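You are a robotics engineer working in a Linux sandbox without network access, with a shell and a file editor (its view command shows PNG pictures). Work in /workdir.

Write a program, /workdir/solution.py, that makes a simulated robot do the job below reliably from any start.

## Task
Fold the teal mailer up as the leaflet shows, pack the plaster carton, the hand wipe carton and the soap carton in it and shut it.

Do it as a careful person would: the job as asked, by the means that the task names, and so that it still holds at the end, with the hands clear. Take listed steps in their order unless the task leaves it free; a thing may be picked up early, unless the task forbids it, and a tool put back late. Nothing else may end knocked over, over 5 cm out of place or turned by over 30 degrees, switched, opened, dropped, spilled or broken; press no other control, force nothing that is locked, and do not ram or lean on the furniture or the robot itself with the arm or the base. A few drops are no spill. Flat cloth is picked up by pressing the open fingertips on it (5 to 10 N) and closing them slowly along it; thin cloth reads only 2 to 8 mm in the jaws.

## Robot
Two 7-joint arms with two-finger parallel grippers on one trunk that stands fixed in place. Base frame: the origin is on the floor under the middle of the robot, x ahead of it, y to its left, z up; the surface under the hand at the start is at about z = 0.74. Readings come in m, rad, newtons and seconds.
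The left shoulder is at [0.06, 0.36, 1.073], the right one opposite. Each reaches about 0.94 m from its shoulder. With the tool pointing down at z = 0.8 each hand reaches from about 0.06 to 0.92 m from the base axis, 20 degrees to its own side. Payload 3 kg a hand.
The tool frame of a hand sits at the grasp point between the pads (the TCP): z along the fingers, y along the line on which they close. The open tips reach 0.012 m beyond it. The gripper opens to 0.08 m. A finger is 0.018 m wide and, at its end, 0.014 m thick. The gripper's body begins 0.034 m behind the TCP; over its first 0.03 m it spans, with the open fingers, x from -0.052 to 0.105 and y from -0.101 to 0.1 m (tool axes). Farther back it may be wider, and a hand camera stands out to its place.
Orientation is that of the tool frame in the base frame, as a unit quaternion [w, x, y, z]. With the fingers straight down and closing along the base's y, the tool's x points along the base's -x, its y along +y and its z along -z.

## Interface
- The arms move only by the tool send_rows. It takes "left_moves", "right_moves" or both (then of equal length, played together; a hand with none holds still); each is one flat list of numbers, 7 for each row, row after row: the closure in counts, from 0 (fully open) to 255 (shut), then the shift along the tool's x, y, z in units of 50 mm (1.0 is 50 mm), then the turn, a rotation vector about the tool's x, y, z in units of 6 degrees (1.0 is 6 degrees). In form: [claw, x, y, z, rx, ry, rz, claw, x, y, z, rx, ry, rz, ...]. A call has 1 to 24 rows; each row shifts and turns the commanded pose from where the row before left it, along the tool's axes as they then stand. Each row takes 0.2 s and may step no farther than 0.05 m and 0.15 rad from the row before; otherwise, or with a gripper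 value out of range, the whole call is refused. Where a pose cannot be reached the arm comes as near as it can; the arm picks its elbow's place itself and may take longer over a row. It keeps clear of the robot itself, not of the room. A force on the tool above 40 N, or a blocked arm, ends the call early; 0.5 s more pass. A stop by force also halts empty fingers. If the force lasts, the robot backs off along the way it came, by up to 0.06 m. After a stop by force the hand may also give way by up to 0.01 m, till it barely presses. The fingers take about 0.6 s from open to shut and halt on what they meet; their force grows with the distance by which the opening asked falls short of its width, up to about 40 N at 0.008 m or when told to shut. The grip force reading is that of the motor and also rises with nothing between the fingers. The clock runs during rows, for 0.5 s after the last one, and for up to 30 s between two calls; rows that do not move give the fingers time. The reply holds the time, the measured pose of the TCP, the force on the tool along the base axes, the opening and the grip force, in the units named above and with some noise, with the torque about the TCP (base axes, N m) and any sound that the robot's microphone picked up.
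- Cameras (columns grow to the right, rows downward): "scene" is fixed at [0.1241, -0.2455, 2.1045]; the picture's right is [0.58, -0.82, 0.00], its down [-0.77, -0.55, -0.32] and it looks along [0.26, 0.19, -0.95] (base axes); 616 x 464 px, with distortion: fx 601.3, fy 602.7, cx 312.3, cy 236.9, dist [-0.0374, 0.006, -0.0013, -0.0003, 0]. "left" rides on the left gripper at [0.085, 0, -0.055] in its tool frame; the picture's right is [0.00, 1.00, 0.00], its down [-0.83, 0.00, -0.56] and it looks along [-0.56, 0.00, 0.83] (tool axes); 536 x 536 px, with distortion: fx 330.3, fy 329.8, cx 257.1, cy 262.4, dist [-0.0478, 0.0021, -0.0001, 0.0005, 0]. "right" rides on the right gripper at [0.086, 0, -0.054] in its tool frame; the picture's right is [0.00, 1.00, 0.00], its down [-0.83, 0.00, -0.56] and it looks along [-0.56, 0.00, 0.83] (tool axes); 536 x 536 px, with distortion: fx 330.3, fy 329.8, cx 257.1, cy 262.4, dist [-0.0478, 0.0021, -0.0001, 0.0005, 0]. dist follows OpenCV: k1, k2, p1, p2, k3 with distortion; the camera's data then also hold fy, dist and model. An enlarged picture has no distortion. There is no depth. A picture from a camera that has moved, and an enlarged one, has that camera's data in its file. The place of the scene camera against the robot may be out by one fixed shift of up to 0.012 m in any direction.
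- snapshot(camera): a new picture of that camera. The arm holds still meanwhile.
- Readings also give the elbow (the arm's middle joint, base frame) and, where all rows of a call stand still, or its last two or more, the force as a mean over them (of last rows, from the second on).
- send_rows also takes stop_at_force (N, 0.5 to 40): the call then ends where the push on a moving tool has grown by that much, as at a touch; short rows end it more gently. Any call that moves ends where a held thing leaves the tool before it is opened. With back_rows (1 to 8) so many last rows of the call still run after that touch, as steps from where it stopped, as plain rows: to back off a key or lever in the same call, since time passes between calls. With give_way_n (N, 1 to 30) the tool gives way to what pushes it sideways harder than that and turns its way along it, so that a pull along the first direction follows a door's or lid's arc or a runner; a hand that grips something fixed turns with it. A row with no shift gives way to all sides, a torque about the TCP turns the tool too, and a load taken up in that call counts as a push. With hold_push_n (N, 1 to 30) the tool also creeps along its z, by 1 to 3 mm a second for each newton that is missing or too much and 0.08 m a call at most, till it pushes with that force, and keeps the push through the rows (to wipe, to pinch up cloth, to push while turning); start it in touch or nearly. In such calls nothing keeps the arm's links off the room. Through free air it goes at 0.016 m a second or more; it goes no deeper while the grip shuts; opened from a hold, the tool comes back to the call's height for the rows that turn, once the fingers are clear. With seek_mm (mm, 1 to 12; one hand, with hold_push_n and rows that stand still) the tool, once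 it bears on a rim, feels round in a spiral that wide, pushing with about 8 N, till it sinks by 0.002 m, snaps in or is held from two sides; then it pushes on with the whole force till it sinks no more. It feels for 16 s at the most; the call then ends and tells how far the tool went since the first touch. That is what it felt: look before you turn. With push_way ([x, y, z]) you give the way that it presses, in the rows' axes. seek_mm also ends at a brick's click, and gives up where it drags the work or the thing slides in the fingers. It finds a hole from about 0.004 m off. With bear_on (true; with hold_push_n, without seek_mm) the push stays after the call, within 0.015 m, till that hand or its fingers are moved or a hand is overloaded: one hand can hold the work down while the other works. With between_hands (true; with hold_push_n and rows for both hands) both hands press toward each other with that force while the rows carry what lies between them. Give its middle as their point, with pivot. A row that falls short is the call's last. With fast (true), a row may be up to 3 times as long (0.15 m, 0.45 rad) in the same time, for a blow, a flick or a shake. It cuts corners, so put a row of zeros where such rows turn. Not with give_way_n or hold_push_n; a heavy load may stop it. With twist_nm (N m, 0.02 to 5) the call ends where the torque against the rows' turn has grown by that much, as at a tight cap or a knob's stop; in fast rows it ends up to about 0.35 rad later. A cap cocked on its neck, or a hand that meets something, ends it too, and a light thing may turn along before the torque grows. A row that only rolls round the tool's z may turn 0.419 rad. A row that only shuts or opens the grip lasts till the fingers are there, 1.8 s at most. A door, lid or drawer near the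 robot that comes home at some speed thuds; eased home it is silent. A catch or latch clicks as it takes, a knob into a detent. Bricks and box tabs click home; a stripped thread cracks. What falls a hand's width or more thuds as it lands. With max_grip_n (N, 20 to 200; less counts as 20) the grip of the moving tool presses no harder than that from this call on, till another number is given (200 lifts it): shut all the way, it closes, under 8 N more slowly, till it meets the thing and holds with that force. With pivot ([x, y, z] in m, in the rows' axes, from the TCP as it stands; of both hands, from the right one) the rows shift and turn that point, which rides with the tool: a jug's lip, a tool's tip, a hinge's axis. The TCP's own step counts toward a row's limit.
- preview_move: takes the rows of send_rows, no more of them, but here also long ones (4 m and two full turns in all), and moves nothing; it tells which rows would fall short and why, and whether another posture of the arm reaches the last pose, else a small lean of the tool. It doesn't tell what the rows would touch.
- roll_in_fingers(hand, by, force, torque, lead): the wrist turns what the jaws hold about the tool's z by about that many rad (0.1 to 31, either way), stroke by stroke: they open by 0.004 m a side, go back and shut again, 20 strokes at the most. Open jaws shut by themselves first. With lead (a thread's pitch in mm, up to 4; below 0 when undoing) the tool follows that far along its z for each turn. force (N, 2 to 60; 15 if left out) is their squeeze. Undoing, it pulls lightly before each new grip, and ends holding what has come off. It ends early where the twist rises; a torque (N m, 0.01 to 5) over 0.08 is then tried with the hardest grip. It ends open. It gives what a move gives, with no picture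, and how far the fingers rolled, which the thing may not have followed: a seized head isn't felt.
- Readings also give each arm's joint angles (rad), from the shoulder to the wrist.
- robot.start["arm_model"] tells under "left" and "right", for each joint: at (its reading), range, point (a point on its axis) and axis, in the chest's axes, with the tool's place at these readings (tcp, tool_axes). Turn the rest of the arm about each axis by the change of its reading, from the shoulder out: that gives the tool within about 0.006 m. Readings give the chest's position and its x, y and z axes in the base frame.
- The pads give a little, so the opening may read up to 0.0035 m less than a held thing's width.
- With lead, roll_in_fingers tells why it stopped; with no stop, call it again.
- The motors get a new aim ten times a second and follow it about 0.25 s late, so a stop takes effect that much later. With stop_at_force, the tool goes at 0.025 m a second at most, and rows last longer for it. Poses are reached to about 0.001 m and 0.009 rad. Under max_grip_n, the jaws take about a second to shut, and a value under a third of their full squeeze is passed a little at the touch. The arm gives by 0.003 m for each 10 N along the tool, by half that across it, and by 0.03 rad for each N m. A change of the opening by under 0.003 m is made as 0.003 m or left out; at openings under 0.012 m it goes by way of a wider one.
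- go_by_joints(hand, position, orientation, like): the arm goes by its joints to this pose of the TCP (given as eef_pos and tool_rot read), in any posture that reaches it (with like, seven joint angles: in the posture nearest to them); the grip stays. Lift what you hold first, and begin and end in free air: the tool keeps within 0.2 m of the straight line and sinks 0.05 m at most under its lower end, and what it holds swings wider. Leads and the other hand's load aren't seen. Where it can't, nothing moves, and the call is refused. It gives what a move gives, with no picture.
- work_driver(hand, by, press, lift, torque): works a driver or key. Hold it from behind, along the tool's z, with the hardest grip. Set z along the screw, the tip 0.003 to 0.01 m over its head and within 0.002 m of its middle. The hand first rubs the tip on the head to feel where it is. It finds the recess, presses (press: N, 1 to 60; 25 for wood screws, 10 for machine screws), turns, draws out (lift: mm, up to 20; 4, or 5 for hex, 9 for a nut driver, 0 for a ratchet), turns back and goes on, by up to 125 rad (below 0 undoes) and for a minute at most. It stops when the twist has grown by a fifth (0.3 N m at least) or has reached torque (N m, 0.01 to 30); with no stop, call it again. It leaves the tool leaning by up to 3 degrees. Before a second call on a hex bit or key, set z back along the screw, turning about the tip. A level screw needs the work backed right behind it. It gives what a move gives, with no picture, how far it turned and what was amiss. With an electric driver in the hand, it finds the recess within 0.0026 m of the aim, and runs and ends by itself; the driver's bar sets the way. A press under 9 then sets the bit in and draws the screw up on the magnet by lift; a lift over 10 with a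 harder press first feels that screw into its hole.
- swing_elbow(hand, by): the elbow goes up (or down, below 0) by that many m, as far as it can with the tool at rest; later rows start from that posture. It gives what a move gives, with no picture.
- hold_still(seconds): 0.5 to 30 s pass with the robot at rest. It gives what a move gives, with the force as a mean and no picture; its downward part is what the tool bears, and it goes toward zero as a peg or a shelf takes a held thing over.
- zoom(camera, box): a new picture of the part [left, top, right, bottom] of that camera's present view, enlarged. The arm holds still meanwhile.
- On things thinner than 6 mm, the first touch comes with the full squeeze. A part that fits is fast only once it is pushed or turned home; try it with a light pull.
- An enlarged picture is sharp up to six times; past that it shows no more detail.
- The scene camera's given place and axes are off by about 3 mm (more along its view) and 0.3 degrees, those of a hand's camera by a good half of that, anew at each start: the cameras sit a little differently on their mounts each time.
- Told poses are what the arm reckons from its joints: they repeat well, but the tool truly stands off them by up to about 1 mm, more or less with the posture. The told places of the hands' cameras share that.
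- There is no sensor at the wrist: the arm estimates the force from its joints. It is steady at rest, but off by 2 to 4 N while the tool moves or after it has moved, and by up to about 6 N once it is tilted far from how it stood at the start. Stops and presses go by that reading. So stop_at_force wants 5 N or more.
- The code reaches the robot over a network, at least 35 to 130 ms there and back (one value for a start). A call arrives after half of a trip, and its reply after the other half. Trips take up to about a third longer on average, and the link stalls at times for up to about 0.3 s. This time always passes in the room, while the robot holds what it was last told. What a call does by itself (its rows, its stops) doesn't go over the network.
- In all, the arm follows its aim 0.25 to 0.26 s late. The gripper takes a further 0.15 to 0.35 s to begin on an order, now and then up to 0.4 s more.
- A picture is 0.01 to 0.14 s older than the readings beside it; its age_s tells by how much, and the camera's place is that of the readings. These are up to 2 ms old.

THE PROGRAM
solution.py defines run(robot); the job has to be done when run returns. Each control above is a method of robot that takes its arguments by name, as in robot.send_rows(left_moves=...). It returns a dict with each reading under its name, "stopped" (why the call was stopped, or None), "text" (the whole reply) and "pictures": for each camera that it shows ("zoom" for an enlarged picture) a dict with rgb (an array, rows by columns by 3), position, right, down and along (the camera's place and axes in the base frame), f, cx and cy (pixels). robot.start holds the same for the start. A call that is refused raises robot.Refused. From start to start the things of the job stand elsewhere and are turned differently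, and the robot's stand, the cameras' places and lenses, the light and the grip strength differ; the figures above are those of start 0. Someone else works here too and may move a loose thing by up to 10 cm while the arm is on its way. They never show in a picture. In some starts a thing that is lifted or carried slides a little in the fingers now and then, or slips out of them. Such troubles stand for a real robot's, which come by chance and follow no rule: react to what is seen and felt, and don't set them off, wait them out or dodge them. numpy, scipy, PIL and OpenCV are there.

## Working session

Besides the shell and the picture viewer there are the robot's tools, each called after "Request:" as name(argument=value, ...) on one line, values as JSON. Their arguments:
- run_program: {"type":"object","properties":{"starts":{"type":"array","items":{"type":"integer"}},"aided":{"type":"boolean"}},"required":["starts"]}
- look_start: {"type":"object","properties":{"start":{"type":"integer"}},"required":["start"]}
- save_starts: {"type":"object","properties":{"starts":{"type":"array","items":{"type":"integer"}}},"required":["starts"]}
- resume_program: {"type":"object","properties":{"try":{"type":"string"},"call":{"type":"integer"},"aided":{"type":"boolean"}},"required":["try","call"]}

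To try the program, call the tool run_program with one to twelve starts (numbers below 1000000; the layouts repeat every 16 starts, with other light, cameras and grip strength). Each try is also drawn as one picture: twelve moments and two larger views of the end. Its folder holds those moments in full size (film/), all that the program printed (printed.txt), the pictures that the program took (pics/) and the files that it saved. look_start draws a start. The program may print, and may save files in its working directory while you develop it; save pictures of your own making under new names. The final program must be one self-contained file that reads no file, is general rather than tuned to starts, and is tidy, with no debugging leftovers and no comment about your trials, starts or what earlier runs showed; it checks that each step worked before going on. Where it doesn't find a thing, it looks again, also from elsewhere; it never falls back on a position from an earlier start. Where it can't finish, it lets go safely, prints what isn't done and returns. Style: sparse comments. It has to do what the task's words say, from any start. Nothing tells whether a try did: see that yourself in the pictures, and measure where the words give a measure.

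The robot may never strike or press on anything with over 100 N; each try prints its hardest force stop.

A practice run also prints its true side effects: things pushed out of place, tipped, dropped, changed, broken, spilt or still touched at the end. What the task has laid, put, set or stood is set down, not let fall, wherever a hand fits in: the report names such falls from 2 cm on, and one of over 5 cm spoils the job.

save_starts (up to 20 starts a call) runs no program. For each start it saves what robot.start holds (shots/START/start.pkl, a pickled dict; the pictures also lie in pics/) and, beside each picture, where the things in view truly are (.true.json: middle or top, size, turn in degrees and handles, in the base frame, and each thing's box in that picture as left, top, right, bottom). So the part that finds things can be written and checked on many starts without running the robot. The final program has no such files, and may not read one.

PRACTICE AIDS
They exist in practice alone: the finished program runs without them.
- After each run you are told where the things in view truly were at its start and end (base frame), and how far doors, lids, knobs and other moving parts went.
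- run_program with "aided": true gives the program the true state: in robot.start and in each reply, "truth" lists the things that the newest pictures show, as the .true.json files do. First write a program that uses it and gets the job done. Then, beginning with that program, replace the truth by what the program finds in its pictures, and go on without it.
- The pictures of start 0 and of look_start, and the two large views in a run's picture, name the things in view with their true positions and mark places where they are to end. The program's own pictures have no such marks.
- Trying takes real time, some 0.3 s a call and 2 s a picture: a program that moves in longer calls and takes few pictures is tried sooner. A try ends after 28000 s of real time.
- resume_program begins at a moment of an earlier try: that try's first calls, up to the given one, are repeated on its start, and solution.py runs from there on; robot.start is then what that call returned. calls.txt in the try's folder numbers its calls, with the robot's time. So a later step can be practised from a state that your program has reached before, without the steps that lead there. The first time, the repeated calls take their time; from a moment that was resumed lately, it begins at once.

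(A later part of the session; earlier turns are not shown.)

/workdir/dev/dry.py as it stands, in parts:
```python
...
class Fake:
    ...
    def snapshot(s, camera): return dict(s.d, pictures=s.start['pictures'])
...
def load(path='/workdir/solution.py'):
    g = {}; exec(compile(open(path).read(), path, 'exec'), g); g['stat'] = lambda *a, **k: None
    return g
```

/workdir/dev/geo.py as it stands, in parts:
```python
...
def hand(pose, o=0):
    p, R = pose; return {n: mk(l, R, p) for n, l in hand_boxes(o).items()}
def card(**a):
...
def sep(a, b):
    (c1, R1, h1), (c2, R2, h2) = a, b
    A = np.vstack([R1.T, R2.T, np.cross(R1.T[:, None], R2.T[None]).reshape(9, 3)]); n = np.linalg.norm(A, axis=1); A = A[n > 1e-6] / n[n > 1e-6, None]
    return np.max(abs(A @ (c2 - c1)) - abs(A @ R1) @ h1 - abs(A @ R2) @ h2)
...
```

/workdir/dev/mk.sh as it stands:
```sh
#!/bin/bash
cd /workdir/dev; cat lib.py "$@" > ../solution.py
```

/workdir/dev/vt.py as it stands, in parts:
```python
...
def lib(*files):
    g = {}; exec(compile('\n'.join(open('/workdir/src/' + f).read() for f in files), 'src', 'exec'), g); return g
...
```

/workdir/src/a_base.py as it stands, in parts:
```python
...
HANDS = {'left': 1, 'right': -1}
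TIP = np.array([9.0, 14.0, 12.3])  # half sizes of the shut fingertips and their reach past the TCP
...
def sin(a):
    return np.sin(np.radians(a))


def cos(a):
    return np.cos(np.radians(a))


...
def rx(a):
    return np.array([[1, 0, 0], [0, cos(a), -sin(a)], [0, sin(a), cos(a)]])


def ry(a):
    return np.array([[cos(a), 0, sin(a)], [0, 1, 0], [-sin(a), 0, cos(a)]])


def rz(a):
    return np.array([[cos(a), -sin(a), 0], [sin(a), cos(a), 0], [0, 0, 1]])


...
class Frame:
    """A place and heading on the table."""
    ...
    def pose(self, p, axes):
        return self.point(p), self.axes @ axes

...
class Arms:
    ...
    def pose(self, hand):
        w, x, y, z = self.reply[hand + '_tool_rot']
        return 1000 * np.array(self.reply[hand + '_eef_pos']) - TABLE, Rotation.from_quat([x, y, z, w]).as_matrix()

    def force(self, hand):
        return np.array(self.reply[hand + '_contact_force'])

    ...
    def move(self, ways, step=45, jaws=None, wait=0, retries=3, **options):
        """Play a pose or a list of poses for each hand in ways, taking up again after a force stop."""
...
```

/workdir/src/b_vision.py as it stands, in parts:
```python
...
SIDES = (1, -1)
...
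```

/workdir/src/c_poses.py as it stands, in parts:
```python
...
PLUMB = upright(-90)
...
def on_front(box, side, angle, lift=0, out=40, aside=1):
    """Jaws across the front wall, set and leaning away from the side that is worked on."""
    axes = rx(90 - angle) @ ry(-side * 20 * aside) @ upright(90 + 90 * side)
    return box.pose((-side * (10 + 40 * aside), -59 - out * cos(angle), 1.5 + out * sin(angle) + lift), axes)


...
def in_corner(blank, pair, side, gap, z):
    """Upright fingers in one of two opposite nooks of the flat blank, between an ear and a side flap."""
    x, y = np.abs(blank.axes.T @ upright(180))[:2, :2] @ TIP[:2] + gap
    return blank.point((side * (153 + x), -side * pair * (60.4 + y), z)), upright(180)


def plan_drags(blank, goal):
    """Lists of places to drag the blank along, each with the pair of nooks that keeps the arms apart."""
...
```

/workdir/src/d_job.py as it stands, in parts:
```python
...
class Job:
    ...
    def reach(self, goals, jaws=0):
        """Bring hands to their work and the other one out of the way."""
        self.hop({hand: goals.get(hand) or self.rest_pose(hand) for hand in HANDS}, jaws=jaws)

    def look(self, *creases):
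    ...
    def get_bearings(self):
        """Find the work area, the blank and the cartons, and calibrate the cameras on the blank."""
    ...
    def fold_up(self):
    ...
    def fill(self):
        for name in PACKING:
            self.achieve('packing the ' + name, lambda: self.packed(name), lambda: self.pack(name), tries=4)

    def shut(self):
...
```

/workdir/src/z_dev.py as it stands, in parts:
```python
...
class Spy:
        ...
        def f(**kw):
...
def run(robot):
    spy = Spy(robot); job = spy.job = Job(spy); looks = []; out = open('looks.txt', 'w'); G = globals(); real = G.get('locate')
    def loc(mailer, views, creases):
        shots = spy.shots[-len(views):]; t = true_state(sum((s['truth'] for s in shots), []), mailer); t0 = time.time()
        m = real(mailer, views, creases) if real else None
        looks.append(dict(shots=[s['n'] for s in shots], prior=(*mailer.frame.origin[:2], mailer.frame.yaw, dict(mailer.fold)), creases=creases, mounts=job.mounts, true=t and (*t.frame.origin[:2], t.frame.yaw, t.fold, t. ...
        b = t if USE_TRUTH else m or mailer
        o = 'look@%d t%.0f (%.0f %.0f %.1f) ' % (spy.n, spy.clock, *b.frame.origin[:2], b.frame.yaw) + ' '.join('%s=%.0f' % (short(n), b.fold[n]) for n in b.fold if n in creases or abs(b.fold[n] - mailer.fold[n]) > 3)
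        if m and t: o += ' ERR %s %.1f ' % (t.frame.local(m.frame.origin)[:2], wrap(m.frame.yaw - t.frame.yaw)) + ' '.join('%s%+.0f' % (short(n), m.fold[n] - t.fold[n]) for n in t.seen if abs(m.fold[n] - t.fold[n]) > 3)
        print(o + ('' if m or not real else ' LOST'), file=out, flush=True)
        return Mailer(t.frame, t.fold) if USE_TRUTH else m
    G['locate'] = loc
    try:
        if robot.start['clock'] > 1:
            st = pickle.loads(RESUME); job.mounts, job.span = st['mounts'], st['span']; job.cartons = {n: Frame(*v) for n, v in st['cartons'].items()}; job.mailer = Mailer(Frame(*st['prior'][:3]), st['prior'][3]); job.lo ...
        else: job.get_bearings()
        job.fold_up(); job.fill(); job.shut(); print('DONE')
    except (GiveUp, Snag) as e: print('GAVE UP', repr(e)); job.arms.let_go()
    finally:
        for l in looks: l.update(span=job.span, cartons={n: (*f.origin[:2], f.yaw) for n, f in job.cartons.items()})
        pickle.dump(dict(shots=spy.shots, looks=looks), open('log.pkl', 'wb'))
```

```bash
cd /workdir && cat dev/dry2.py; cat dev/arm.py | head -80; cat src/mk.sh; cat dev/vt.py; cat dev/show.py
```

```text
"""Dry run of the job with expected folds in place of looks."""
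import sys, json; sys.path.insert(0, '/workdir/dev')
from vt import *
import dry, geo, lib as L0
G = lib('a_base.py', 'b_vision.py', 'c_poses.py', 'd_job.py'); globals().update(G)
KEY = {'front': 'F', 'back': 'B', 'lid': 'Lid', 'tuck': 'T'}
for s, e in ((1, 'r'), (-1, 'l')): KEY.update({('front ear', s): e + 'fe', ('back ear', s): e + 'be', ('wing', s): e + 'w', ('outer', s): e + 'o', ('top', s): e + 't', ('inner', s): e + 'i'})
class R(dry.Fake):
    def send_rows(s, **kw):
        j = s.job; s.F = L0.Frame(j.box.origin / 1000, j.box.yaw); s.card = {KEY[k]: v for k, v in j.fold.items()}
        r = super().send_rows(**kw); r['text'] = 'heard: click'
        for h in HANDS:
            if s.width and r[h + '_opening'] < 0.001 and h + '_moves' in kw: r[h + '_opening'] = s.width / 1000
        return r
    def go_by_joints(s, hand, position, orientation, like): s.put(hand, np.array(position), L0.quat(orientation)); return dict(s.d)
    def swing_elbow(s, **k): return dict(s.d)
def go(n, mute):
    T = {}
    for c in ('scene', 'left', 'right'): T.update({t['name']: t for t in json.load(open('/workdir/shots/%d/pics/000_%s.true.json' % (n, c)))['things']})
    fr = lambda t: Frame(1000 * t['centre'][0], 1000 * t['centre'][1], t['yaw'])
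    r = R(n); r.mute = mute; r.width = 0; j = r.job = Job(r); j.mailer = Mailer(fr(T['teal mailer'])); j.cartons = {k: fr(T[k]) for k in CARTONS}
    right = [-580, -530, -530, -530, -580, -430, -480, -480, -530, -360, -430, -360, -380, -530, -480, -480][n]; j.span = right, right + 800
    j.view = lambda h: None; j.arms.elbows_out = lambda: None
    def look(*c): r.width = 0; j.views(j.look_poses())
    j.look = look; j.find = lambda *a: None; j.find_packed = lambda *a: None
    def fc(name, views, span, bottom=0): r.width = CARTONS[name][1]; return (j.cartons[name], 0.5 if not bottom else 9)
    G['find_carton'] = fc
    for h, p in j.survey_poses().items(): j.arms.unfold(h, p)
    return j, r
if __name__ == '__main__':
    if sys.argv[1] == 'park':
        for n in range(16):
            j, r = go(n, True); old = dict(j.cartons); m = np.clip(np.mean(j.span), -110, 0); flat, facing = Frame(510, m - 50, -20), Frame(530, m, -90)
            room = j.working_room(flat, facing); j.make_room(room)
            print(n, [(p, round(pl[-1].yaw)) for p, pl in plan_drags(j.box, flat)], *['%s%s%.0f' % (k[0], '' if old[k] is v else v.origin[:2].astype(int), clearance(room, k, v)) for k, v in j.cartons.items()])
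    else:
        j, r = go(int(sys.argv[1]), False); j.fold_up(); j.fill(); j.shut(); print(r.d['clock'])
import pickle, numpy as np
from scipy.spatial.transform import Rotation as Rot
from dry import fk
M = pickle.load(open('/workdir/shots/13/start.pkl', 'rb'))['arm_model']
M['right']['range'][6] = [-2.07694, 3.64774]
SG = {'left': 1, 'right': -1}
def swivel(h, P):
    S, E, W = P[0], P[3], P[4]; n = (W - S) / np.linalg.norm(W - S); up = np.array([0, 0, 1.]) - n * n[2]; up /= np.linalg.norm(up)
    return np.arctan2((E - S) @ np.cross(up, n) * SG[h], (E - S) @ up)
def ik(h, p, R, sw, q=None):
    q = np.array([-0.9, 0.6, 1.5, 2.2, -0.5, 1.0, 0.0]) if q is None else q.copy()
    def err(q):
        x, Q, P, A = fk(M[h], q); return np.r_[p - x, Rot.from_matrix(R @ Q.T).as_rotvec() * 0.3, (np.radians(sw) - swivel(h, P)) * 0.2], x, P, A
    for i in range(60):
        e, x, P, A = err(q)
        if np.linalg.norm(e) < 2e-4: break
        js = [(e[6] - err(q + 1e-4 * np.eye(7)[k])[0][6]) / 1e-4 for k in range(7)]
        J = np.vstack([np.cross(A, x - P).T, A.T * 0.3, js]); d = J.T @ np.linalg.solve(J @ J.T + 2e-4 * np.eye(7), e); q = q + d * min(1, 0.4 / abs(d).max())
    lo, hi = np.array(M[h]['range']).T; q[6] = (q[6] - (lo[6] + hi[6]) / 2 + np.pi) % (2 * np.pi) - np.pi + (lo[6] + hi[6]) / 2
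    return q, np.linalg.norm(e), np.minimum(q - lo, hi - q)
def caps(h, q):
    x, Q, P, A = fk(M[h], q); E, W = P[3], P[4]; f = A[4] * np.sign(A[4] @ (W - E)); n = -SG[h] * A[5]; z = Q[:, 2]
    return {'upper': (P[0], P[2], .065), 'elbow': (E - .06 * A[3], E + .06 * A[3], .06), 'fore': (W - .38 * f, W - .22 * f, .06), 'brk': (W - .18 * f + .065 * n, W + .085 * n, .04), 'w6': (W - .01 * n, W + .085 * n, .048), 'w7': (x - .26 * z, x - .12 * z, .048)}
def segd(a, b, c, d):
    t = np.linspace(0, 1, 12)[:, None]; return np.linalg.norm((a + t * (b - a))[:, None] - (c + t * (d - c))[None], axis=2).min()
def gap(ql, qr):
    return min((round(1000 * (segd(a[0], a[1], b[0], b[1]) - a[2] - b[2])), m, n) for m, a in caps('left', ql).items() for n, b in caps('right', qr).items())
#!/bin/bash
cd /workdir/src; python3 - "$@" <<'PY'
import sys
open('../solution.py', 'w').write('\n\n'.join(open(f).read().strip('\n') + '\n' for f in sys.argv[1:]))
PY
import pickle, sys, time, numpy as np
np.set_printoptions(precision=2, suppress=True, linewidth=200)
def lib(*files):
    g = {}; exec(compile('\n'.join(open('/workdir/src/' + f).read() for f in files), 'src', 'exec'), g); return g
def truthframe(truth):
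    T = {t['name'].replace('teal mailer ', ''): t for t in truth}
    PIV = {'left outer wall': (-100.7, 0), 'right outer wall': (100.7, 0), 'front wall': (0, -59), 'back wall': (0, 59)}
    FL = {'left wall top': (-158.7, 0), 'right wall top': (158.7, 0), 'left inner wall': (-165.6, 0), 'right inner wall': (165.6, 0), 'lid': (0, 117), 'tuck flap': (0, 231.6)}
    A = [(0, 0)]; B = [T['teal mailer']['centre'][:2]]
    for n, v in {**PIV, **FL}.items():
        if n in T and (n in PIV or T[n]['pivot'][2] < 0.7425): A.append(v); B.append(T[n]['pivot'][:2])
    A = np.array(A); B = 1000 * np.array(B); a = A - A.mean(0); c = B - B.mean(0)
    y = np.arctan2((a[:, 0] * c[:, 1] - a[:, 1] * c[:, 0]).sum(), (a * c).sum()) if len(A) > 2 else np.radians(T['teal mailer']['yaw'])
    return np.r_[B.mean(0) - np.array([[np.cos(y), -np.sin(y)], [np.sin(y), np.cos(y)]]) @ A.mean(0), np.degrees(y)]
import pickle, sys, numpy as np
from PIL import Image
def sheet(ims, out, cols=4, size=400):
    rows = (len(ims) + cols - 1) // cols; S = Image.new('RGB', (cols * size, rows * size))
    for i, a in enumerate(ims):
        im = Image.fromarray(a) if isinstance(a, np.ndarray) else a; im = im.copy(); im.thumbnail((size, size), Image.LANCZOS); S.paste(im, (i % cols * size, i // cols * size))
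    S.save(out)
```

```bash
cd /workdir && cat > dev/res.py <<'EOF'
"""res.py RUN CALL: write src/r_state.py for resuming at the look that ends at CALL."""
import sys, pickle
run, call = sys.argv[1], int(sys.argv[2])
looks = pickle.load(open('/workdir/runs/%s/log.pkl' % run, 'rb'))['looks']
l = [l for l in looks if l['shots'][-1] <= call][-1]
st = dict(mounts={h: [float(x) for x in v] for h, v in l['mounts'].items()}, span=[float(s) for s in l['span']], cartons={n: [float(x) for x in v] for n, v in l['cartons'].items()},
          prior=[float(x) for x in l['true'][:3]] + [{k: float(v) for k, v in l['true'][3].items()}], creases=l['creases'], n=call)
open('/workdir/src/r_state.py', 'w').write('RESUME = ' + repr(st) + '\n'); print(l['shots'], st['prior'][:3])
EOF
python3 - <<'EOF'
import re
s = open('/workdir/src/z_dev.py').read()
s = s.replace("st = pickle.loads(RESUME); job.mounts, job.span = st['mounts'], st['span'];", "st = RESUME; spy.n = st['n']; job.mounts, job.span = {h: np.array(v) for h, v in st['mounts'].items()}, st['span'];")
s = s.replace("job.look(*st['creases'])\n        else: job.get_bearings()\n        job.fold_up(); job.fill(); job.shut(); print('DONE')", "G.get('EXP') or job.look(*st['creases'])\n        else: job.get_bearings()\n        if G.get('EXP'): return EXP(job, spy)\n        job.fold_up(); job.fill(); job.shut(); print('DONE')")
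s = s.replace("mounts=job.mounts, true=", "mounts=job.mounts, span=job.span, cartons={n: (*f.origin[:2], f.yaw) for n, f in job.cartons.items()}, true=")
s = s.replace("        for l in looks: l.update(span=job.span, cartons={n: (*f.origin[:2], f.yaw) for n, f in job.cartons.items()})\n", "")
open('/workdir/src/z_dev.py', 'w').write(s)
EOF
python3 dev/res.py 071_start0 51
cat > src/x_exp.py <<'EOF'
def EXP(job, spy):
    m = np.clip(np.mean(job.span), -110, 0); goal = Frame(510, m - 50, -20)
    pair, places = plan_drags(job.box, goal)[0]
    sides = sorted(SIDES, key=lambda side: -in_corner(job.box, pair, side, 0, 0)[0][1])
    def ways(stops): return {hand: [in_corner(place, pair, side, gap, z) for place, gap, z in stops] for hand, side in zip(HANDS, sides)}
    job.reach({hand: way[0] for hand, way in ways([(job.box, 7, 60)]).items()})
    job.move(ways([(job.box, 7, 20)])); job.move(ways([(job.box, 7, 13.1), (job.box, 1.5, 13.1)]), step=2)
    for place in places[1:]:
        try: job.move(ways([(place, 1.5, 13.1)]), step=5, retries=0)
        except Snag as e: print(e); break
        finally:
            r = job.arms.reply
            print(round(place.yaw), *['%s %s %s q%s e%s' % (h[0], job.arms.pose(h)[0], job.arms.force(h), np.round(r[h + '_joint angles'], 1), np.round(np.array(r[h + '_elbow']) * 1000)) for h in HANDS])
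    spy.snapshot(camera='scene'); spy.snapshot(camera='left'); spy.snapshot(camera='right')
EOF
src/mk.sh a_base.py b_vision.py c_poses.py d_job.py r_state.py z_dev.py x_exp.py
```

```text
[50, 51] [535.3097022287034, -190.08120331752622, 23.77820324491386]
```

Request:
resume_program(try="071_start0", call=51, aided=true)

```text
start 0: the program ran to its end; ended at 100 s after 13 calls; force stops 4, the hardest at 40 N; side effects: none; picture: runs/072_start0/film.png
truly, at the start (base frame, m): teal mailer middle [0.519, -0.082, 0.741], turned 75.0 degrees; plaster carton middle [0.383, -0.421, 0.748], turned 111.0 degrees; teal mailer inside top [0.515, -0.081, 0.743], turned 75.0 degrees; hand wipe carton middle [0.496, -0.496, 0.748], turned 161.0 degrees; soap carton middle [0.415, 0.149, 0.748], turned 72.0 degrees; teal mailer left inner wall middle [0.467, -0.269, 0.741], turned to 0.0 degrees (shut 90.0, open 0.0); teal mailer left wall top middle [0.476, -0.238, 0.741], turned to 0.0 degrees (shut 90.0, open 0.0); teal mailer right lid wing middle [0.379, 0.072, 0.741], turned to 0.0 degrees (shut 90.0, open 0.0); teal mailer right back ear middle [0.469, 0.06, 0.741], turned to 0.0 degrees (shut 90.0, open 0.0); teal mailer left outer wall middle [0.484, -0.207, 0.741], turned to -0.0 degrees (shut 90.0, open 0.0); teal mailer lid middle [0.351, -0.035, 0.741], turned to -0.0 degrees (shut 90.0, open 0.0); teal mailer back wall middle [0.434, -0.058, 0.741], turned to -0.0 degrees (shut 90.0, open 0.0); teal mailer left front ear middle [0.57, -0.224, 0.741], turned to -0.0 degrees (shut 90.0, open 0.0); teal mailer left back ear middle [0.403, -0.178, 0.741], turned to 0.0 degrees (shut 90.0, open 0.0); teal mailer right outer wall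 middle [0.554, 0.043, 0.741], turned to -0.0 degrees (shut 90.0, open 0.0); teal mailer tuck flap middle [0.271, -0.013, 0.741], turned to -0.0 degrees (shut 90.0, open 0.0)
truly, at the end (base frame, m): teal mailer middle [0.5, -0.164, 0.742], turned -2.0 degrees; teal mailer inside top [0.5, -0.16, 0.743], turned -2.0 degrees; hand wipe carton middle [0.496, -0.496, 0.748], turned 161.0 degrees; soap carton middle [0.688, 0.191, 0.748], turned 0.0 degrees; teal mailer right back ear middle [0.627, -0.082, 0.742], turned to 0.3 degrees (shut 90.0, open 0.0); teal mailer left front ear middle [0.373, -0.246, 0.742], turned to 0.6 degrees (shut 90.0, open 0.0); teal mailer left wall top middle [0.338, -0.158, 0.742], turned to -0.1 degrees (shut 90.0, open 0.0); teal mailer left inner wall middle [0.306, -0.157, 0.742], turned to 0.1 degrees (shut 90.0, open 0.0); teal mailer right wall top middle [0.662, -0.17, 0.742], turned to 0.0 degrees (shut 90.0, open 0.0); teal mailer right outer wall middle [0.63, -0.169, 0.742], turned to -0.0 degrees (shut 90.0, open 0.0); teal mailer right inner wall middle [0.694, -0.171, 0.742], turned to 0.2 degrees (shut 90.0, open 0.0); teal mailer left outer wall middle [0.37, -0.159, 0.742], turned to 0.0 degrees (shut 90.0, open 0.0); teal mailer right lid wing middle [0.617, 0.007, 0.742], turned to 0.0 degrees (shut 90.0, open 0.0); teal mailer back wall middle [0.503, -0.076, 0.742], turned to -0.0 degrees (shut 90.0, open 0.0); teal mailer left back ear middle [0.38, -0.073, 0.742], turned to 0.2 degrees (shut 90.0, open 0.0); teal mailer right front ear middle [0.62, -0.255, 0.742], turned to 0.0 degrees (shut 90.0, open 0.0)
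truly, parts that move: teal mailer left inner wall turns from 90 (shut) to 0 (open) degrees: 0 at the start, 0 to 0.5 on the way, 0.1 at the end; teal mailer left wall top turns from 90 (shut) to 0 (open) degrees: 0 at the start, -0.5 to 0 on the way, -0.1 at the end; teal mailer right lid wing turns from 90 (shut) to 0 (open) degrees: 0 at the start, 0 to 0.1 on the way, 0 at the end; teal mailer right back ear turns from 90 (shut) to 0 (open) degrees: 0 at the start, 0 to 0.3 on the way, 0.3 at the end; teal mailer left outer wall turns from 90 (shut) to 0 (open) degrees: -0 at the start, -0.1 to -0 on the way, 0 at the end; teal mailer lid turns from 90 (shut) to 0 (open) degrees: -0 at the start, -0 to -0 on the way, 0 at the end; teal mailer back wall turns from 90 (shut) to 0 (open) degrees: -0 at the start, -0 to -0 on the way, -0 at the end; teal mailer left front ear turns from 90 (shut) to 0 (open) degrees: -0 at the start, -0 to 0.7 on the way, 0.6 at the end
24 l [650.6 -33.8  13.7] [ 1.6 -3.6  4.4] q[ 0.   1.2  0.8  1.4 -0.9  0.9  1. ] e[ 372.  298. 1145.] r [ 406.4 -315.4   14.3] [-2.   0.1  0.3] q[-1.   0.5  0.8  2.7 -1.4  0.4  1.1] e[ 230. -503. 1312.]
24 l [644.8 -18.2  13.8] [ 1.9 -3.7  2.8] q[-0.   1.1  0.8  1.5 -0.9  0.9  1. ] e[ 372.  310. 1155.] r [ 399.5 -299.1   14.1] [-0.8 -0.5  0.6] q[-0.9  0.5  0.8  2.7 -1.4  0.4  1.2] e[ 236. -496. 1313.]
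18 l [651.4 -31.8  13.7] [-2.5  7.1  6. ] q[ 0.   1.2  0.8  1.4 -0.9  0.9  1. ] e[ 372.  298. 1146.] r [ 383.1 -287.3   13.8] [0.  0.6 1.1] q[-0.9  0.5  0.8  2.7 -1.5  0.4  1.3] e[ 237. -489. 1316.]
13 l [656.9 -48.5  13.8] [0.1 5.8 4.4] q[ 0.1  1.2  0.8  1.3 -0.9  1.   1. ] e[ 371.  283. 1135.] r [ 367.2 -274.7   14.4] [-0.9  0.8 -0.6] q[-0.9  0.5  0.8  2.7 -1.5  0.4  1.4] e[ 238. -485. 1317.]
7 l [661.3 -63.9  14. ] [-3.   8.2  8.4] q[ 0.1  1.2  0.8  1.2 -0.9  1.   1. ] e[ 369.  268. 1125.] r [ 352.6 -260.5   13.7] [-0.8 -0.5  0.6] q[-0.9  0.5  0.8  2.8 -1.6  0.4  1.4] e[ 242. -478. 1317.]
2 l [663.2 -81.8  13.8] [-3.4  6.9  7.8] q[ 0.2  1.3  0.7  1.2 -0.9  1.   1. ] e[ 366.  252. 1114.] r [ 339.6 -244.7   14.6] [0.6 0.4 1.3] q[-0.8  0.5  0.8  2.8 -1.6  0.4  1.5] e[ 246. -471. 1318.]
-4 l [665.8 -95.5  14. ] [-3.6  8.5  8.1] q[ 0.2  1.3  0.7  1.1 -0.8  1.1  1. ] e[ 362.  238. 1103.] r [ 327.  -227.9   13.9] [-0.4  0.3  0.9] q[-0.8  0.5  0.8  2.8 -1.6  0.4  1.6] e[ 252. -463. 1316.]
```

```bash
cd /workdir; grep -E "drag_blank" runs/071_start13/moves.txt runs/071_start5/moves.txt | cut -c1-170; sed -n 1,4p runs/071_start5/looks.txt
```

```text
runs/071_start13/moves.txt:42 t58 drag_blank:829 l[-170   82   59] e0.8 F[-1  0  1] o0 r[169 -82  60] e0.7 F[ 0  0 -1] o0  M[0 0] -0 t0
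runs/071_start13/moves.txt:43 t58 drag_blank:830 l[-171   81   20] e1.3 F[-2 -1  2] o0 r[169 -82  20] e0.9 F[ 0  0 -2] o0  M[0 0] -0 t0
runs/071_start13/moves.txt:44 t61 drag_blank:831 l[-166   76   13] e1.6 F[-1  0  1] o0 r[163 -77  13] e1.4 F[ 0  0 -2] o0  M[0 0] -0 t0
runs/071_start13/moves.txt:45 t63 drag_blank:832 l[-139  230   14] e1.5 F[-2 -1  2] o0 r[139 -14  13] e1.6 F[ 0  0 -1] o0  M[-2 97] -14 t0
runs/071_start13/moves.txt:46 t65 drag_blank:833 l[-141  236  100] e0.7 F[ 0 -1  2] o0 r[142 -19 100] e1.4 F[ 0  1 -2] o0  M[-2 98] -14 t0
runs/071_start5/moves.txt:57 t77 drag_blank:829 l[-175   78   61] e1.1 F[0 0 1] o0 r[175 -78  60] e0.7 F[ 1 -3  0] o0  M[0 0] -0 t0
runs/071_start5/moves.txt:58 t78 drag_blank:830 l[-176   78   20] e0.8 F[0 0 0] o0 r[175 -78  20] e0.7 F[ 1 -2  0] o0  M[0 0] -0 t0
runs/071_start5/moves.txt:59 t80 drag_blank:831 l[-170   73   14] e0.8 F[-1  0  0] o0 r[169 -72  12] e0.9 F[ 1 -1  1] o0  M[0 0] -0 t0
runs/071_start5/moves.txt:60 t83 drag_blank:832 l[-111  -82   13] e131.3 F[0 0 1] o0 r[267 -77  13] e219.8 F[-1  0  1] o3  M[ 71 -70] 28 t0 STOP stopped in row 12 (right 
runs/071_start5/moves.txt:61 t84 drag_blank:832 l[-110  -75   13] e1.6 F[-8  0  1] o0 r[263 -83  13] e1.2 F[8 0 1] o0  M[ 72 -69] 26 t0
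runs/071_start5/moves.txt:62 t85 drag_blank:832 l[ -99 -106   13] e108.4 F[-2 -1  1] o0 r[273 -44  13] e188.8 F[ 4 -2  0] o0  M[ 79 -65] 37 t0 STOP stopped in row 5 (righ
runs/071_start5/moves.txt:63 t86 drag_blank:832 l[-100 -105   13] e1.6 F[-7 -1  0] o0 r[272 -44  12] e1.5 F[ 8 -2  1] o0  M[ 79 -65] 36 t0
runs/071_start5/moves.txt:64 t89 drag_blank:832 l[  -6 -164   12] e4.2 F[ -6 -10   1] o0 r[219 140  14] e5.1 F[11  7  2] o0  M[ 94 -10] 84 t0
runs/071_start5/moves.txt:65 t90 drag_blank:833 l[ -11 -163   99] e1.0 F[ 0  0 -1] o0 r[221 140 100] e1.0 F[ 2 -1 -2] o0  M[ 92 -11] 83 t0
runs/071_start5/moves.txt:70 t99 drag_blank:829 l[-172   83   60] e0.4 F[0 1 2] o0 r[172 -83  61] e1.6 F[-2 -1  1] o0  M[0 0] 0 t0
runs/071_start5/moves.txt:71 t100 drag_blank:830 l[-172   82   21] e1.0 F[0 0 0] o0 r[172 -83  21] e1.6 F[-1 -1  2] o0  M[0 0] 0 t0
runs/071_start5/moves.txt:72 t102 drag_blank:831 l[-167   77   14] e0.7 F[0 2 0] o0 r[166 -77  14] e0.9 F[ 1 -2 -1] o0  M[0 0] 0 t0
runs/071_start5/moves.txt:73 t103 drag_blank:832 l[-159   80   13] e0.6 F[-1 -1 -1] o0 r[ 161 -105   14] e0.8 F[ 0 -1  0] o0  M[ 1 -6] -3 t0
runs/071_start5/moves.txt:74 t104 drag_blank:833 l[-164   85  100] e1.0 F[-1  0  1] o0 r[ 164 -110  101] e1.8 F[-2 -2 -1] o0  M[ 2 -6] -3 t0
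look@56 t73 (537 24 -98.2) 
look@69 t96 (512 -66 -15.0) 
look@78 t109 (512 -72 -18.0) 
look@98 t139 (514 -74 -17.6) T=58
```

```bash
cd /workdir && awk '$1>=119 && $1<=127' runs/071_start0/moves.txt | cut -c1-420; grep -c STOP runs/071_start{0,5,13}/moves.txt; grep STOP runs/071_start{0,5,13}/moves.txt | grep -v -E "drag_blank|roll_side|let_go" | cut -c1-200;  grep -E "out of reach" runs/071_start{0,5,13}/moves.txt | grep -v -E "drag_blank" | cut -c1-330
```

```text
119 t202 hoist:915 l[ 31 246  35] e1.2 F[-1  0  3] o36 r[-14 -84  18] e5.3 F[-6 -1 20] o0  M[0 0] -0 t0
120 t204 hoist:916 l[ 30 247  35] e1.1 F[0 3 3] o3 r[-14 -84  18] e5.3 F[-5 -1 19] o0 T=64 M[0 0] 0 t0
121 t207 hoist:917 l[ 29  88 280] e220.3 F[ 2  0 -4] o3 r[-14 -84  18] e5.5 F[-5  0 20] o0 F=52 T=45 L=3 B=6 M[  0 -23] 0 t52 | left hand out of reach, approached as far as the arm can: row 12 (row 12: the arm would meet the other arm; short by 0.016 m and 0.035 rad)
122 t208 let_go:214 r[-14 -84  18] e0.1 F[-5  0 20] o0  M[  0 -23] 0 t52
123 t211 let_go:214 r[  -5 -125  114] e6.2 F[0 0 0] o0 T=54 F=28 B=3 M[ -1 -46] -1 t48
124 t212 let_go:214 r[  -4 -124  264] e6.0 F[-1  1 -1] o0  M[  0 -46] -0 t48
125 t215 views:668 l[-89 177 285] e0.9 F[1 0 1] o80 r[  5 -81 278] e6.8 F[-2  0  0] o80 F=25 L=0 B=-1 M[-50 -30] -12 t0
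runs/071_start0/moves.txt:14
runs/071_start5/moves.txt:5
runs/071_start13/moves.txt:2
runs/071_start0/moves.txt:137 t228 fold_front:938 l[11  9 20] e8.6 F[0 2 5] o0 r[  34 -149   16] e25.4 F[0 0 1] o0  M[1 0] 0 t0 STOP stopped in row 4 (right hand): the force on the tool passed its lim
runs/071_start0/moves.txt:167 t288 fold_back:953 l[-47  40  45] e9.6 F[-2  3 11] o0 r[-49 -37  16] e5.9 F[-1  0  1] o0 B=129 L=-44 T=19 M[ 3 -4] 0 t0 STOP stopped in row 12 (right hand): the force on 
runs/071_start5/moves.txt:172 t284 fold_ears:992 l[-59 -61  42] e9.6 F[0 0 0] o2 r[113  31  57] e37.3 F[2 1 1] o0 rbe=76 rw=28 B=80 M[-11  -1] 1 t1 STOP stopped in row 19 (left hand): the force on the
runs/071_start13/moves.txt:18 t26 pick:768 l[-54 439  29] e8.9 F[0 1 3] o80  M[-1  0] -0 t0 STOP stopped in row 4 (left hand): the force on the tool changed by as much as was asked; the c
runs/071_start0/moves.txt:121 t207 hoist:917 l[ 29  88 280] e220.3 F[ 2  0 -4] o3 r[-14 -84  18] e5.5 F[-5  0 20] o0 F=52 T=45 L=3 B=6 M[  0 -23] 0 t52 | left hand out of reach, approached as far as the arm can: row 12 (row 12: the arm would meet the other arm; short by 0.016 m and 0.035 rad)
runs/071_start5/moves.txt:277 t474 roll_side:1036 r[106   0  76] e19.2 F[ 9 -6  2] o46 T=67 rw=63 L=-27 B=68 M[-45 -84] 8 t22 | right hand out of reach, approached as far as the arm can: row 8 (row 8: the arm would meet the other arm; short by 0.008 m and 0.0 rad)
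runs/071_start5/moves.txt:311 t524 elbows_out:201 l[-168   42  328] e0.5 F[0 0 1] o80 r[ -18 -133  324] e4.4 F[ 0 -2  1] o80  M[0 0] 0 t0 | right hand out of reach, approached as far as the arm can: row 1
```

```bash
cd /workdir && cat dev/geo.py | head -70; awk '$1>=168 && $1<=178' runs/071_start5/moves.txt | cut -c1-200; awk '$1>=158 && $1<=166' runs/071_start13/moves.txt | cut -c1-170
```

```text
"""Offline clearance model (mailer frame, mm)."""
import numpy as np
from lib import rx, ry, rz, tool, sd, cd
from PIL import Image, ImageDraw
def hand_boxes(o):
    B = {}
    for s in (1, -1):
        B['tip%+d' % s] = ((-9, 9), sorted((s * o / 2, s * (o / 2 + 14))), (-12, 12.3))
        B['fing%+d' % s] = ((-10.5, 10.5), sorted((s * o / 2, s * (o / 2 + 24.5))), (-37, -20))
        B['mid%+d' % s] = ((-10, 10), sorted((s * o / 2, s * (o / 2 + 18))), (-20, -12))
    B['palm'] = ((-21, 21), (-102, 102), (-50, -36))
    B['body'] = ((-31, 31), (-102, 102), (-110, -50))
    B['box'] = ((-52, -31), (-16, 16), (-87, -48))
    B['cam'] = ((31, 105), (-22, 22), (-90, -52))
    B['wrist'] = ((-44, 44), (-44, 44), (-230, -110))
    return B
def mk(lims, R, p):
    L = np.array(lims, float); return (np.array(p) + R @ L.mean(1), R, (L[:, 1] - L[:, 0]) / 2)
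def hand(pose, o=0):
    p, R = pose; return {n: mk(l, R, p) for n, l in hand_boxes(o).items()}
def card(**a):
    g = lambda k: a.get(k, 0); P = {}; Z = (-1.5, 1.5); I = np.eye(3); o = np.array([0, 0, 1.5])
    P['floor'] = mk(((-100, 100), (-58.5, 58.5), Z), I, o)
    for nm, s in (('F', -1), ('B', 1)):
        R = rx(s * g(nm)); p = o + [0, s * 59, 0]
        P[nm] = mk(((-97, 97), sorted((0, s * 58.5)), Z), R, p)
        for e, t in (('l', -1), ('r', 1)):
            n = e + nm.lower() + 'e'; Q = R @ ry(-t * g(n)); q = p + R @ [t * 97.3, 0, 0]
            P[n] = mk((sorted((0, t * 33)), sorted((s * 3.5, s * 56)), Z), Q, q); P[n + '2'] = mk((sorted((t * 33, t * 55)), sorted((s * 3.5, s * 46)), Z), Q, q)
        if s == 1:
            p = p + R @ [0, 58, 0]; R = R @ rx(g('Lid')); P['Lid'] = mk(((-89.5, 89.5), (0, 114.6), Z), R, p)
            P['T'] = mk(((-86, 86), (0, 52), Z), R @ rx(g('T')), p + R @ [0, 114.6, 0])
            for e, t in (('lw', -1), ('rw', 1)):
                Q = R @ ry(-t * g(e)); q = p + R @ [t * 89.5, 0, 0]
                P[e] = mk((sorted((0, t * 25)), (15, 104), Z), Q, q); P[e + '2'] = mk((sorted((t * 25, t * 50)), (38, 95), Z), Q, q)
    for e, t in (('l', -1), ('r', 1)):
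        p = o + [t * 100.7, 0, 0]; R = I
        for n, L, w in (('o', 58, 61), ('t', 6.9, 59), ('i', 57.5, 56)):
            R = R @ ry(-t * g(e + n)); P[e + n] = mk((sorted((0, t * L)), (-w, w), Z), R, p); p = p + R @ [t * L, 0, 0]
    return P
def sep(a, b):
    (c1, R1, h1), (c2, R2, h2) = a, b
    A = np.vstack([R1.T, R2.T, np.cross(R1.T[:, None], R2.T[None]).reshape(9, 3)]); n = np.linalg.norm(A, axis=1); A = A[n > 1e-6] / n[n > 1e-6, None]
    return np.max(abs(A @ (c2 - c1)) - abs(A @ R1) @ h1 - abs(A @ R2) @ h2)
def near(A, B, lim=8):
    r = sorted((sep(a, b), m, n) for m, a in A.items() for n, b in B.items())
    return ' '.join('%s/%s %.0f' % (m, n, d) for d, m, n in [x for x in r if x[0] < lim][:6] or r[:1])
TABLE = {'table': mk(((-900, 900), (-900, 900), (-50, 0)), np.eye(3), (0, 0, 0))}
def T(x, y, z, zdir=(0, 0, -1), xh=(0, -1, 0)): return np.array([x, y, z], float), tool(zdir, xh)
def draw(groups, out, scale=1.1):
    im = Image.new('RGB', (1500, 520), 'white'); d = ImageDraw.Draw(im)
    for k, (i, j, cy) in enumerate(((0, 2, 450), (1, 2, 450), (0, 1, 300))):
        for G, col in zip(groups, ('teal', 'red', 'blue', 'orange')):
            for c, R, h in G.values():
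                V = np.array([[x, y, z] for x in (-1, 1) for y in (-1, 1) for z in (-1, 1)]); W = c + (V * h) @ R.T
                for a in range(8):
                    for b in range(a):
                        if abs(V[a] - V[b]).sum() == 2: d.line([(250 + 500 * k + scale * W[n][i], cy - scale * W[n][j]) for n in (a, b)], fill=col)
    im.save(out)
168 t268 hold_front:970 l[-48 -59  41] e2.4 F[1 1 6] o2 r[209 -70 160] e1.0 F[2 0 1] o0 F=90 B=68 M[0 0] -0 t0
169 t273 fold_ears:992 l[-50 -59  41] e1.5 F[-3 -1  6] o2 r[ 77 -27  47] e0.8 F[ 3 -1  0] o0 rfe=149 M[-1  1] 0 t0
170 t277 fold_ears:993 l[-50 -59  41] e1.5 F[-2 -1  6] o2 r[ 78 -27  47] e0.6 F[ 3 -1  0] o0  M[-1  0] 0 t0
171 t279 fold_ears:995 l[-49 -59  41] e1.6 F[-2  0  6] o2 r[138 -43 116] e1.1 F[ 5 -2  0] o0 rfe=85 M[-1  0] 0 t0
172 t284 fold_ears:992 l[-59 -61  42] e9.6 F[0 0 0] o2 r[113  31  57] e37.3 F[2 1 1] o0 rbe=76 rw=28 B=80 M[-11  -1] 1 t1 STOP stopped in row 19 (left hand): the force on the tool passed its limit at 
173 t286 fold_ears:992 l[-49 -59  42] e2.3 F[-3  0  2] o2 r[114  32  57] e0.9 F[3 0 2] o0 rbe=89 B=76 M[-1  1] 1 t1
174 t288 fold_ears:992 l[-49 -59  42] e2.5 F[0 0 4] o2 r[98 24 52] e1.4 F[ 4 -1  1] o0 rbe=114 B=78 M[-1  1] 1 t1
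175 t289 fold_ears:992 l[-49 -59  42] e2.5 F[-1  0  4] o2 r[78 34 51] e1.3 F[3 1 1] o0 rbe=143 B=73 L=-25 M[-1  1] 1 t1
176 t293 fold_ears:993 l[-49 -59  42] e2.4 F[-1  0  4] o2 r[77 34 51] e1.2 F[3 1 1] o0  M[-1  1] 1 t1
177 t296 fold_ears:995 l[-49 -59  42] e2.3 F[-3  0  4] o2 r[141  48 118] e1.1 F[3 0 1] o0 rbe=82 B=69 M[-1  1] 0 t1
178 t297 fold_ears:997 l[-49 -59  42] e2.2 F[-1  1  4] o2 r[210 -70 160] e0.3 F[ 3 -1  2] o0  M[-1  0] 0 t1
158 t279 fold_ears:993 l[-78 -28  48] e0.9 F[-1  1  2] o0 r[ 50 -60  41] e1.8 F[ 1 -1  3] o2  M[0 0] -0 t0
159 t281 fold_ears:995 l[-137  -44  117] e0.9 F[2 0 1] o0 r[ 50 -60  41] e1.9 F[ 1 -2  3] o2 lfe=86 M[ 0 -1] 0 t0
160 t286 fold_ears:992 l[-77  32  51] e1.0 F[-3 -2  2] o0 r[ 50 -60  41] e1.8 F[ 2 -1  5] o2 lbe=142 B=74 lw=10 M[1 0] -1 t0
161 t290 fold_ears:993 l[-77  32  51] e1.0 F[-3 -2  2] o0 r[ 50 -60  41] e1.7 F[ 1 -1  5] o2  M[1 0] -1 t0
162 t292 fold_ears:995 l[-140   47  118] e0.8 F[-1  0  0] o0 r[ 50 -60  41] e1.7 F[0 0 3] o2 lbe=82 M[ 0 -1] -0 t0
163 t294 fold_ears:997 l[-209  -70  160] e1.0 F[0 0 1] o0 r[ 50 -60  41] e1.8 F[ 1 -1  4] o2 B=70 M[ 0 -1] 0 t0
164 t295 leave_front:974 r[ 50 -60  42] e1.1 F[ 0  0 -1] o36 F=84 M[ 0 -1] 0 t0
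165 t297 leave_front:975 r[  51 -100  151] e1.0 F[ 0 -1 -2] o36  M[ 0 -1] 0 t0
166 t298 views:668 l[-209  -70  271] e1.5 F[0 0 1] o0 r[  50 -100  270] e1.1 F[ 0  0 -2] o36  M[ 0 -1] 0 t0
```

```bash
cd /workdir && cat > dev/ear2.py <<'EOF'
import sys; sys.path.insert(0, '/workdir/dev')
from vt import *
import geo
globals().update(lib('a_base.py', 'b_vision.py', 'c_poses.py'))
box = Frame(0, 0, 0)
def be(axes, wall_angle, angle, side=1, wall=1):
    up = np.array([0, wall * cos(wall_angle), sin(wall_angle)])
    inward, outward = np.array([0, -wall * sin(wall_angle), cos(wall_angle)]), np.array([side, 0, 0])
    along, normal = outward * cos(angle) + inward * sin(angle), inward * cos(angle) - outward * sin(angle)
    x, y, z = normal @ axes
    standoff = 1.5 + 9 * abs(x) + 15 * abs(y) + max(0, -19 * z)
    tip = np.array([side * 97.3, wall * 59, 1.5]) + 34 * up + 36 * along - standoff * normal
    return tip - TIP[2] * axes[:, 2], axes
H = geo.hand(on_front(box, 1, 90), 3)
for a, b, c in [(22, 20, 0), (30, 20, 0), (36, 20, 0), (30, 12, 0), (36, 12, 0), (30, 20, 15), (30, 20, -15), (30, 12, -15), (30, 12, 15), (30, 28, 0)]:
    axes = rx(a) @ ry(b) @ rz(c) @ PLUMB; out = []
    for B, L in ((68, -25), (74, -20), (78, -15)):
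        worst = {}
        for ang in (-12, 0, 15, 30, 45, 60, 75, 90, 110, 130, 150):
            p = be(axes, B + 6, ang); Bn = B if ang <= 0 else B + 6
            C = geo.card(F=90, B=Bn, Lid=L, T=35, rfe=85, rbe=max(ang, 0)); h = geo.hand(p)
            for grp, D in (('lid', {k: C[k] for k in ('Lid', 'T', 'rw', 'rw2')}), ('rest', {k: C[k] for k in ('F', 'B', 'rfe', 'rfe2', 'ro', 'ri', 'floor')}), ('hold', H), ('ear', {k: C[k] for k in ('rbe', 'rbe2')})):
                r = min((round(geo.sep(u, v)), m, n, ang) for m, u in h.items() for n, v in D.items() if grp != 'ear' or m[:3] not in ('tip', 'mid'))
                worst[grp] = min(worst.get(grp, r), r)
        out.append(worst)
    print(a, b, c, ' | '.join('%d %s/%s@%d' % w['lid'] for w in out), '|| %d %s/%s@%d' % out[1]['rest'], '%d %s/%s@%d' % out[1]['hold'], '%d %s/%s@%d' % out[1]['ear'])
EOF
python3 dev/ear2.py
```

```text
22 20 0 2 fing+1/rw@-12 | -6 box/rw2@-12 | -5 box/rw2@-12 || 4 cam/F@150 23 body/box@150 3 fing+1/rbe@-12
30 20 0 5 fing+1/rw@-12 | 2 box/rw2@-12 | -6 box/rw2@-12 || -7 cam/F@150 15 body/box@150 1 fing+1/rbe@-12
36 20 0 8 fing+1/rw@-12 | 4 fing+1/rw@-12 | -1 box/rw2@-12 || -14 cam/F@150 16 body/box@150 -1 fing-1/rbe2@-12
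30 12 0 5 fing+1/rw@-12 | 0 fing+1/rw@-12 | -9 box/rw2@-12 || -5 cam/F@150 8 body/box@150 0 fing+1/rbe@-12
36 12 0 8 fing+1/rw@-12 | 4 fing+1/rw@-12 | -2 box/rw2@-12 || -13 cam/F@150 6 body/box@150 -1 fing+1/rbe@-12
30 20 15 9 fing+1/rw@-12 | 0 box/rw2@-12 | -9 box/rw2@-12 || -6 cam/F@150 20 body/box@150 0 fing+1/rbe@-12
30 20 -15 4 fing+1/rw@-12 | 3 fing+1/rw@-12 | -3 palm/rw2@-12 || -5 cam/F@150 32 body/box@150 -1 fing-1/rbe2@-12
30 12 -15 -1 fing+1/rw@-12 | -2 box/rw2@-12 | -7 box/rw2@-12 || -5 cam/rfe@-12 20 palm/body@150 -2 fing+1/rbe@-12
30 12 15 9 fing+1/rw@-12 | -1 box/rw2@-12 | -10 box/rw2@-12 || -6 cam/F@150 11 body/box@150 0 fing+1/rbe@-12
30 28 0 7 fing+1/rw@-12 | 3 box/rw2@-12 | 3 box/rw2@-12 || -7 cam/F@150 27 palm/box@150 0 fing-1/rbe2@-12
```

```bash
cd /workdir && python3 - <<'EOF'
s = open('dev/ear2.py').read()
s = s[:s.index('for a, b, c in')] + '''
for a, b, hi in [(32, 32, 100), (35, 35, 100), (35, 35, 130), (38, 38, 130), (30, 38, 130)]:
    out = []
    for B, L in ((66, -26), (70, -23), (74, -20), (78, -15)):
        worst = {}
        for ang in (-14, -13, -12, 0, 15, 30, 45, 60, 75, 90, 110, 130, 150):
            axes = rx(np.interp(ang, [30, hi], [a, 22])) @ ry(np.interp(ang, [30, hi], [b, 20])) @ PLUMB
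            p = be(axes, B + 6 * np.clip(ang / 30, 0, 1), max(ang, -12)); Bn = B if ang <= 0 else B + 6
            if ang < -12: p = p[0] + (45, 0, 70 * (ang == -14)), axes
            C = geo.card(F=90, B=Bn, Lid=L, T=35, rfe=85, rbe=max(ang, 0)); h = geo.hand(p)
            for grp, D in (('lid', {k: C[k] for k in ('Lid', 'T', 'rw', 'rw2')}), ('rest', {**geo.TABLE, **{k: C[k] for k in ('F', 'B', 'rfe', 'rfe2', 'ro', 'ri', 'floor')}}), ('hold', H), ('ear', {k: C[k] for k in ('rbe', 'rbe2')})):
                r = min((round(geo.sep(u, v)), m, n, ang) for m, u in h.items() for n, v in D.items() if grp != 'ear' or m[:3] not in ('tip', 'mid'))
                worst[grp] = min(worst.get(grp, r), r)
        out.append(worst)
    print(a, b, hi, ' | '.join('%d %s/%s@%d' % w['lid'] for w in out), '|| %d %s/%s@%d' % out[1]['rest'], '%d %s/%s@%d' % out[1]['hold'], '%d %s/%s@%d' % out[1]['ear'])
'''
open('dev/ear2.py', 'w').write(s)
EOF
python3 dev/ear2.py
```

```text
32 32 100 9 fing+1/rw@-12 | 7 box/rw2@-12 | 6 box/rw2@-12 | 3 body/rw2@-12 || 0 cam/ri@-12 25 body/box@150 -3 fing+1/rbe@-12
35 35 100 11 fing+1/rw@-12 | 10 box/rw2@-12 | 9 box/rw2@-12 | 6 body/rw2@-12 || -8 cam/ri@-12 25 body/box@150 -3 fing+1/rbe@-12
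35 35 130 11 fing+1/rw@-12 | 10 box/rw2@-12 | 9 box/rw2@-12 | 6 body/rw2@-12 || -8 cam/ri@-12 25 body/box@150 -3 fing+1/rbe@-12
38 38 130 13 fing+1/rw@-12 | 13 box/rw2@-12 | 12 box/rw2@-12 | 9 body/rw2@-12 || -16 cam/ri@-12 25 body/box@150 -4 fing+1/rbe2@-12
30 38 130 12 box/rw2@-12 | 12 box/rw2@-12 | 8 palm/rw2@-12 | 3 body/rw2@-12 || -9 palm/table@-13 25 body/box@150 -2 fing+1/rbe2@0
```

```bash
cd /workdir && python3 - <<'EOF'
s = open('dev/ear2.py').read()
s = s.replace("34 * up + 36 * along", "np.interp(angle, [30, 100], [HH, 34]) * up + RR * along").replace("for a, b, hi in [(32, 32, 100), (35, 35, 100), (35, 35, 130), (38, 38, 130), (30, 38, 130)]:", "for a, b, hi, HH, RR in [(29, 30, 110, 34, 36), (29, 30, 110, 38, 36), (27, 32, 110, 34, 40), (30, 28, 110, 34, 42), (27, 30, 110, 34, 42)]:").replace("print(a, b, hi,", "print(a, b, HH, RR,")
open('dev/ear2.py', 'w').write(s)
EOF
python3 dev/ear2.py
```

```text
29 30 34 36 8 fing+1/rw@-12 | 4 box/rw2@-12 | 4 box/rw2@-12 | 0 body/rw2@-12 || 4 cam/F@150 25 body/box@150 -3 fing+1/rbe@-12
29 30 38 36 8 fing+1/rw@-12 | 5 box/rw2@-12 | 4 box/rw2@-12 | 0 palm/rw2@-12 || 4 cam/F@150 25 body/box@150 -1 fing+1/rbe@-12
27 32 34 40 10 box/rw2@-12 | 10 box/rw2@-12 | 6 palm/rw2@-12 | 0 body/rw2@-12 || 1 palm/table@-13 22 body/box@150 -1 fing+1/rbe@-12
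30 28 34 42 12 box/rw2@-12 | 8 box/rw2@-12 | 8 body/rw2@-12 | 2 body/rw2@-12 || 4 cam/F@150 21 body/box@150 -2 fing+1/rbe@-12
27 30 34 42 10 box/rw2@-12 | 10 box/rw2@-12 | 6 palm/rw2@-12 | 0 body/rw2@-12 || 4 cam/F@150 21 body/box@150 0 fing+1/rbe@-12
```

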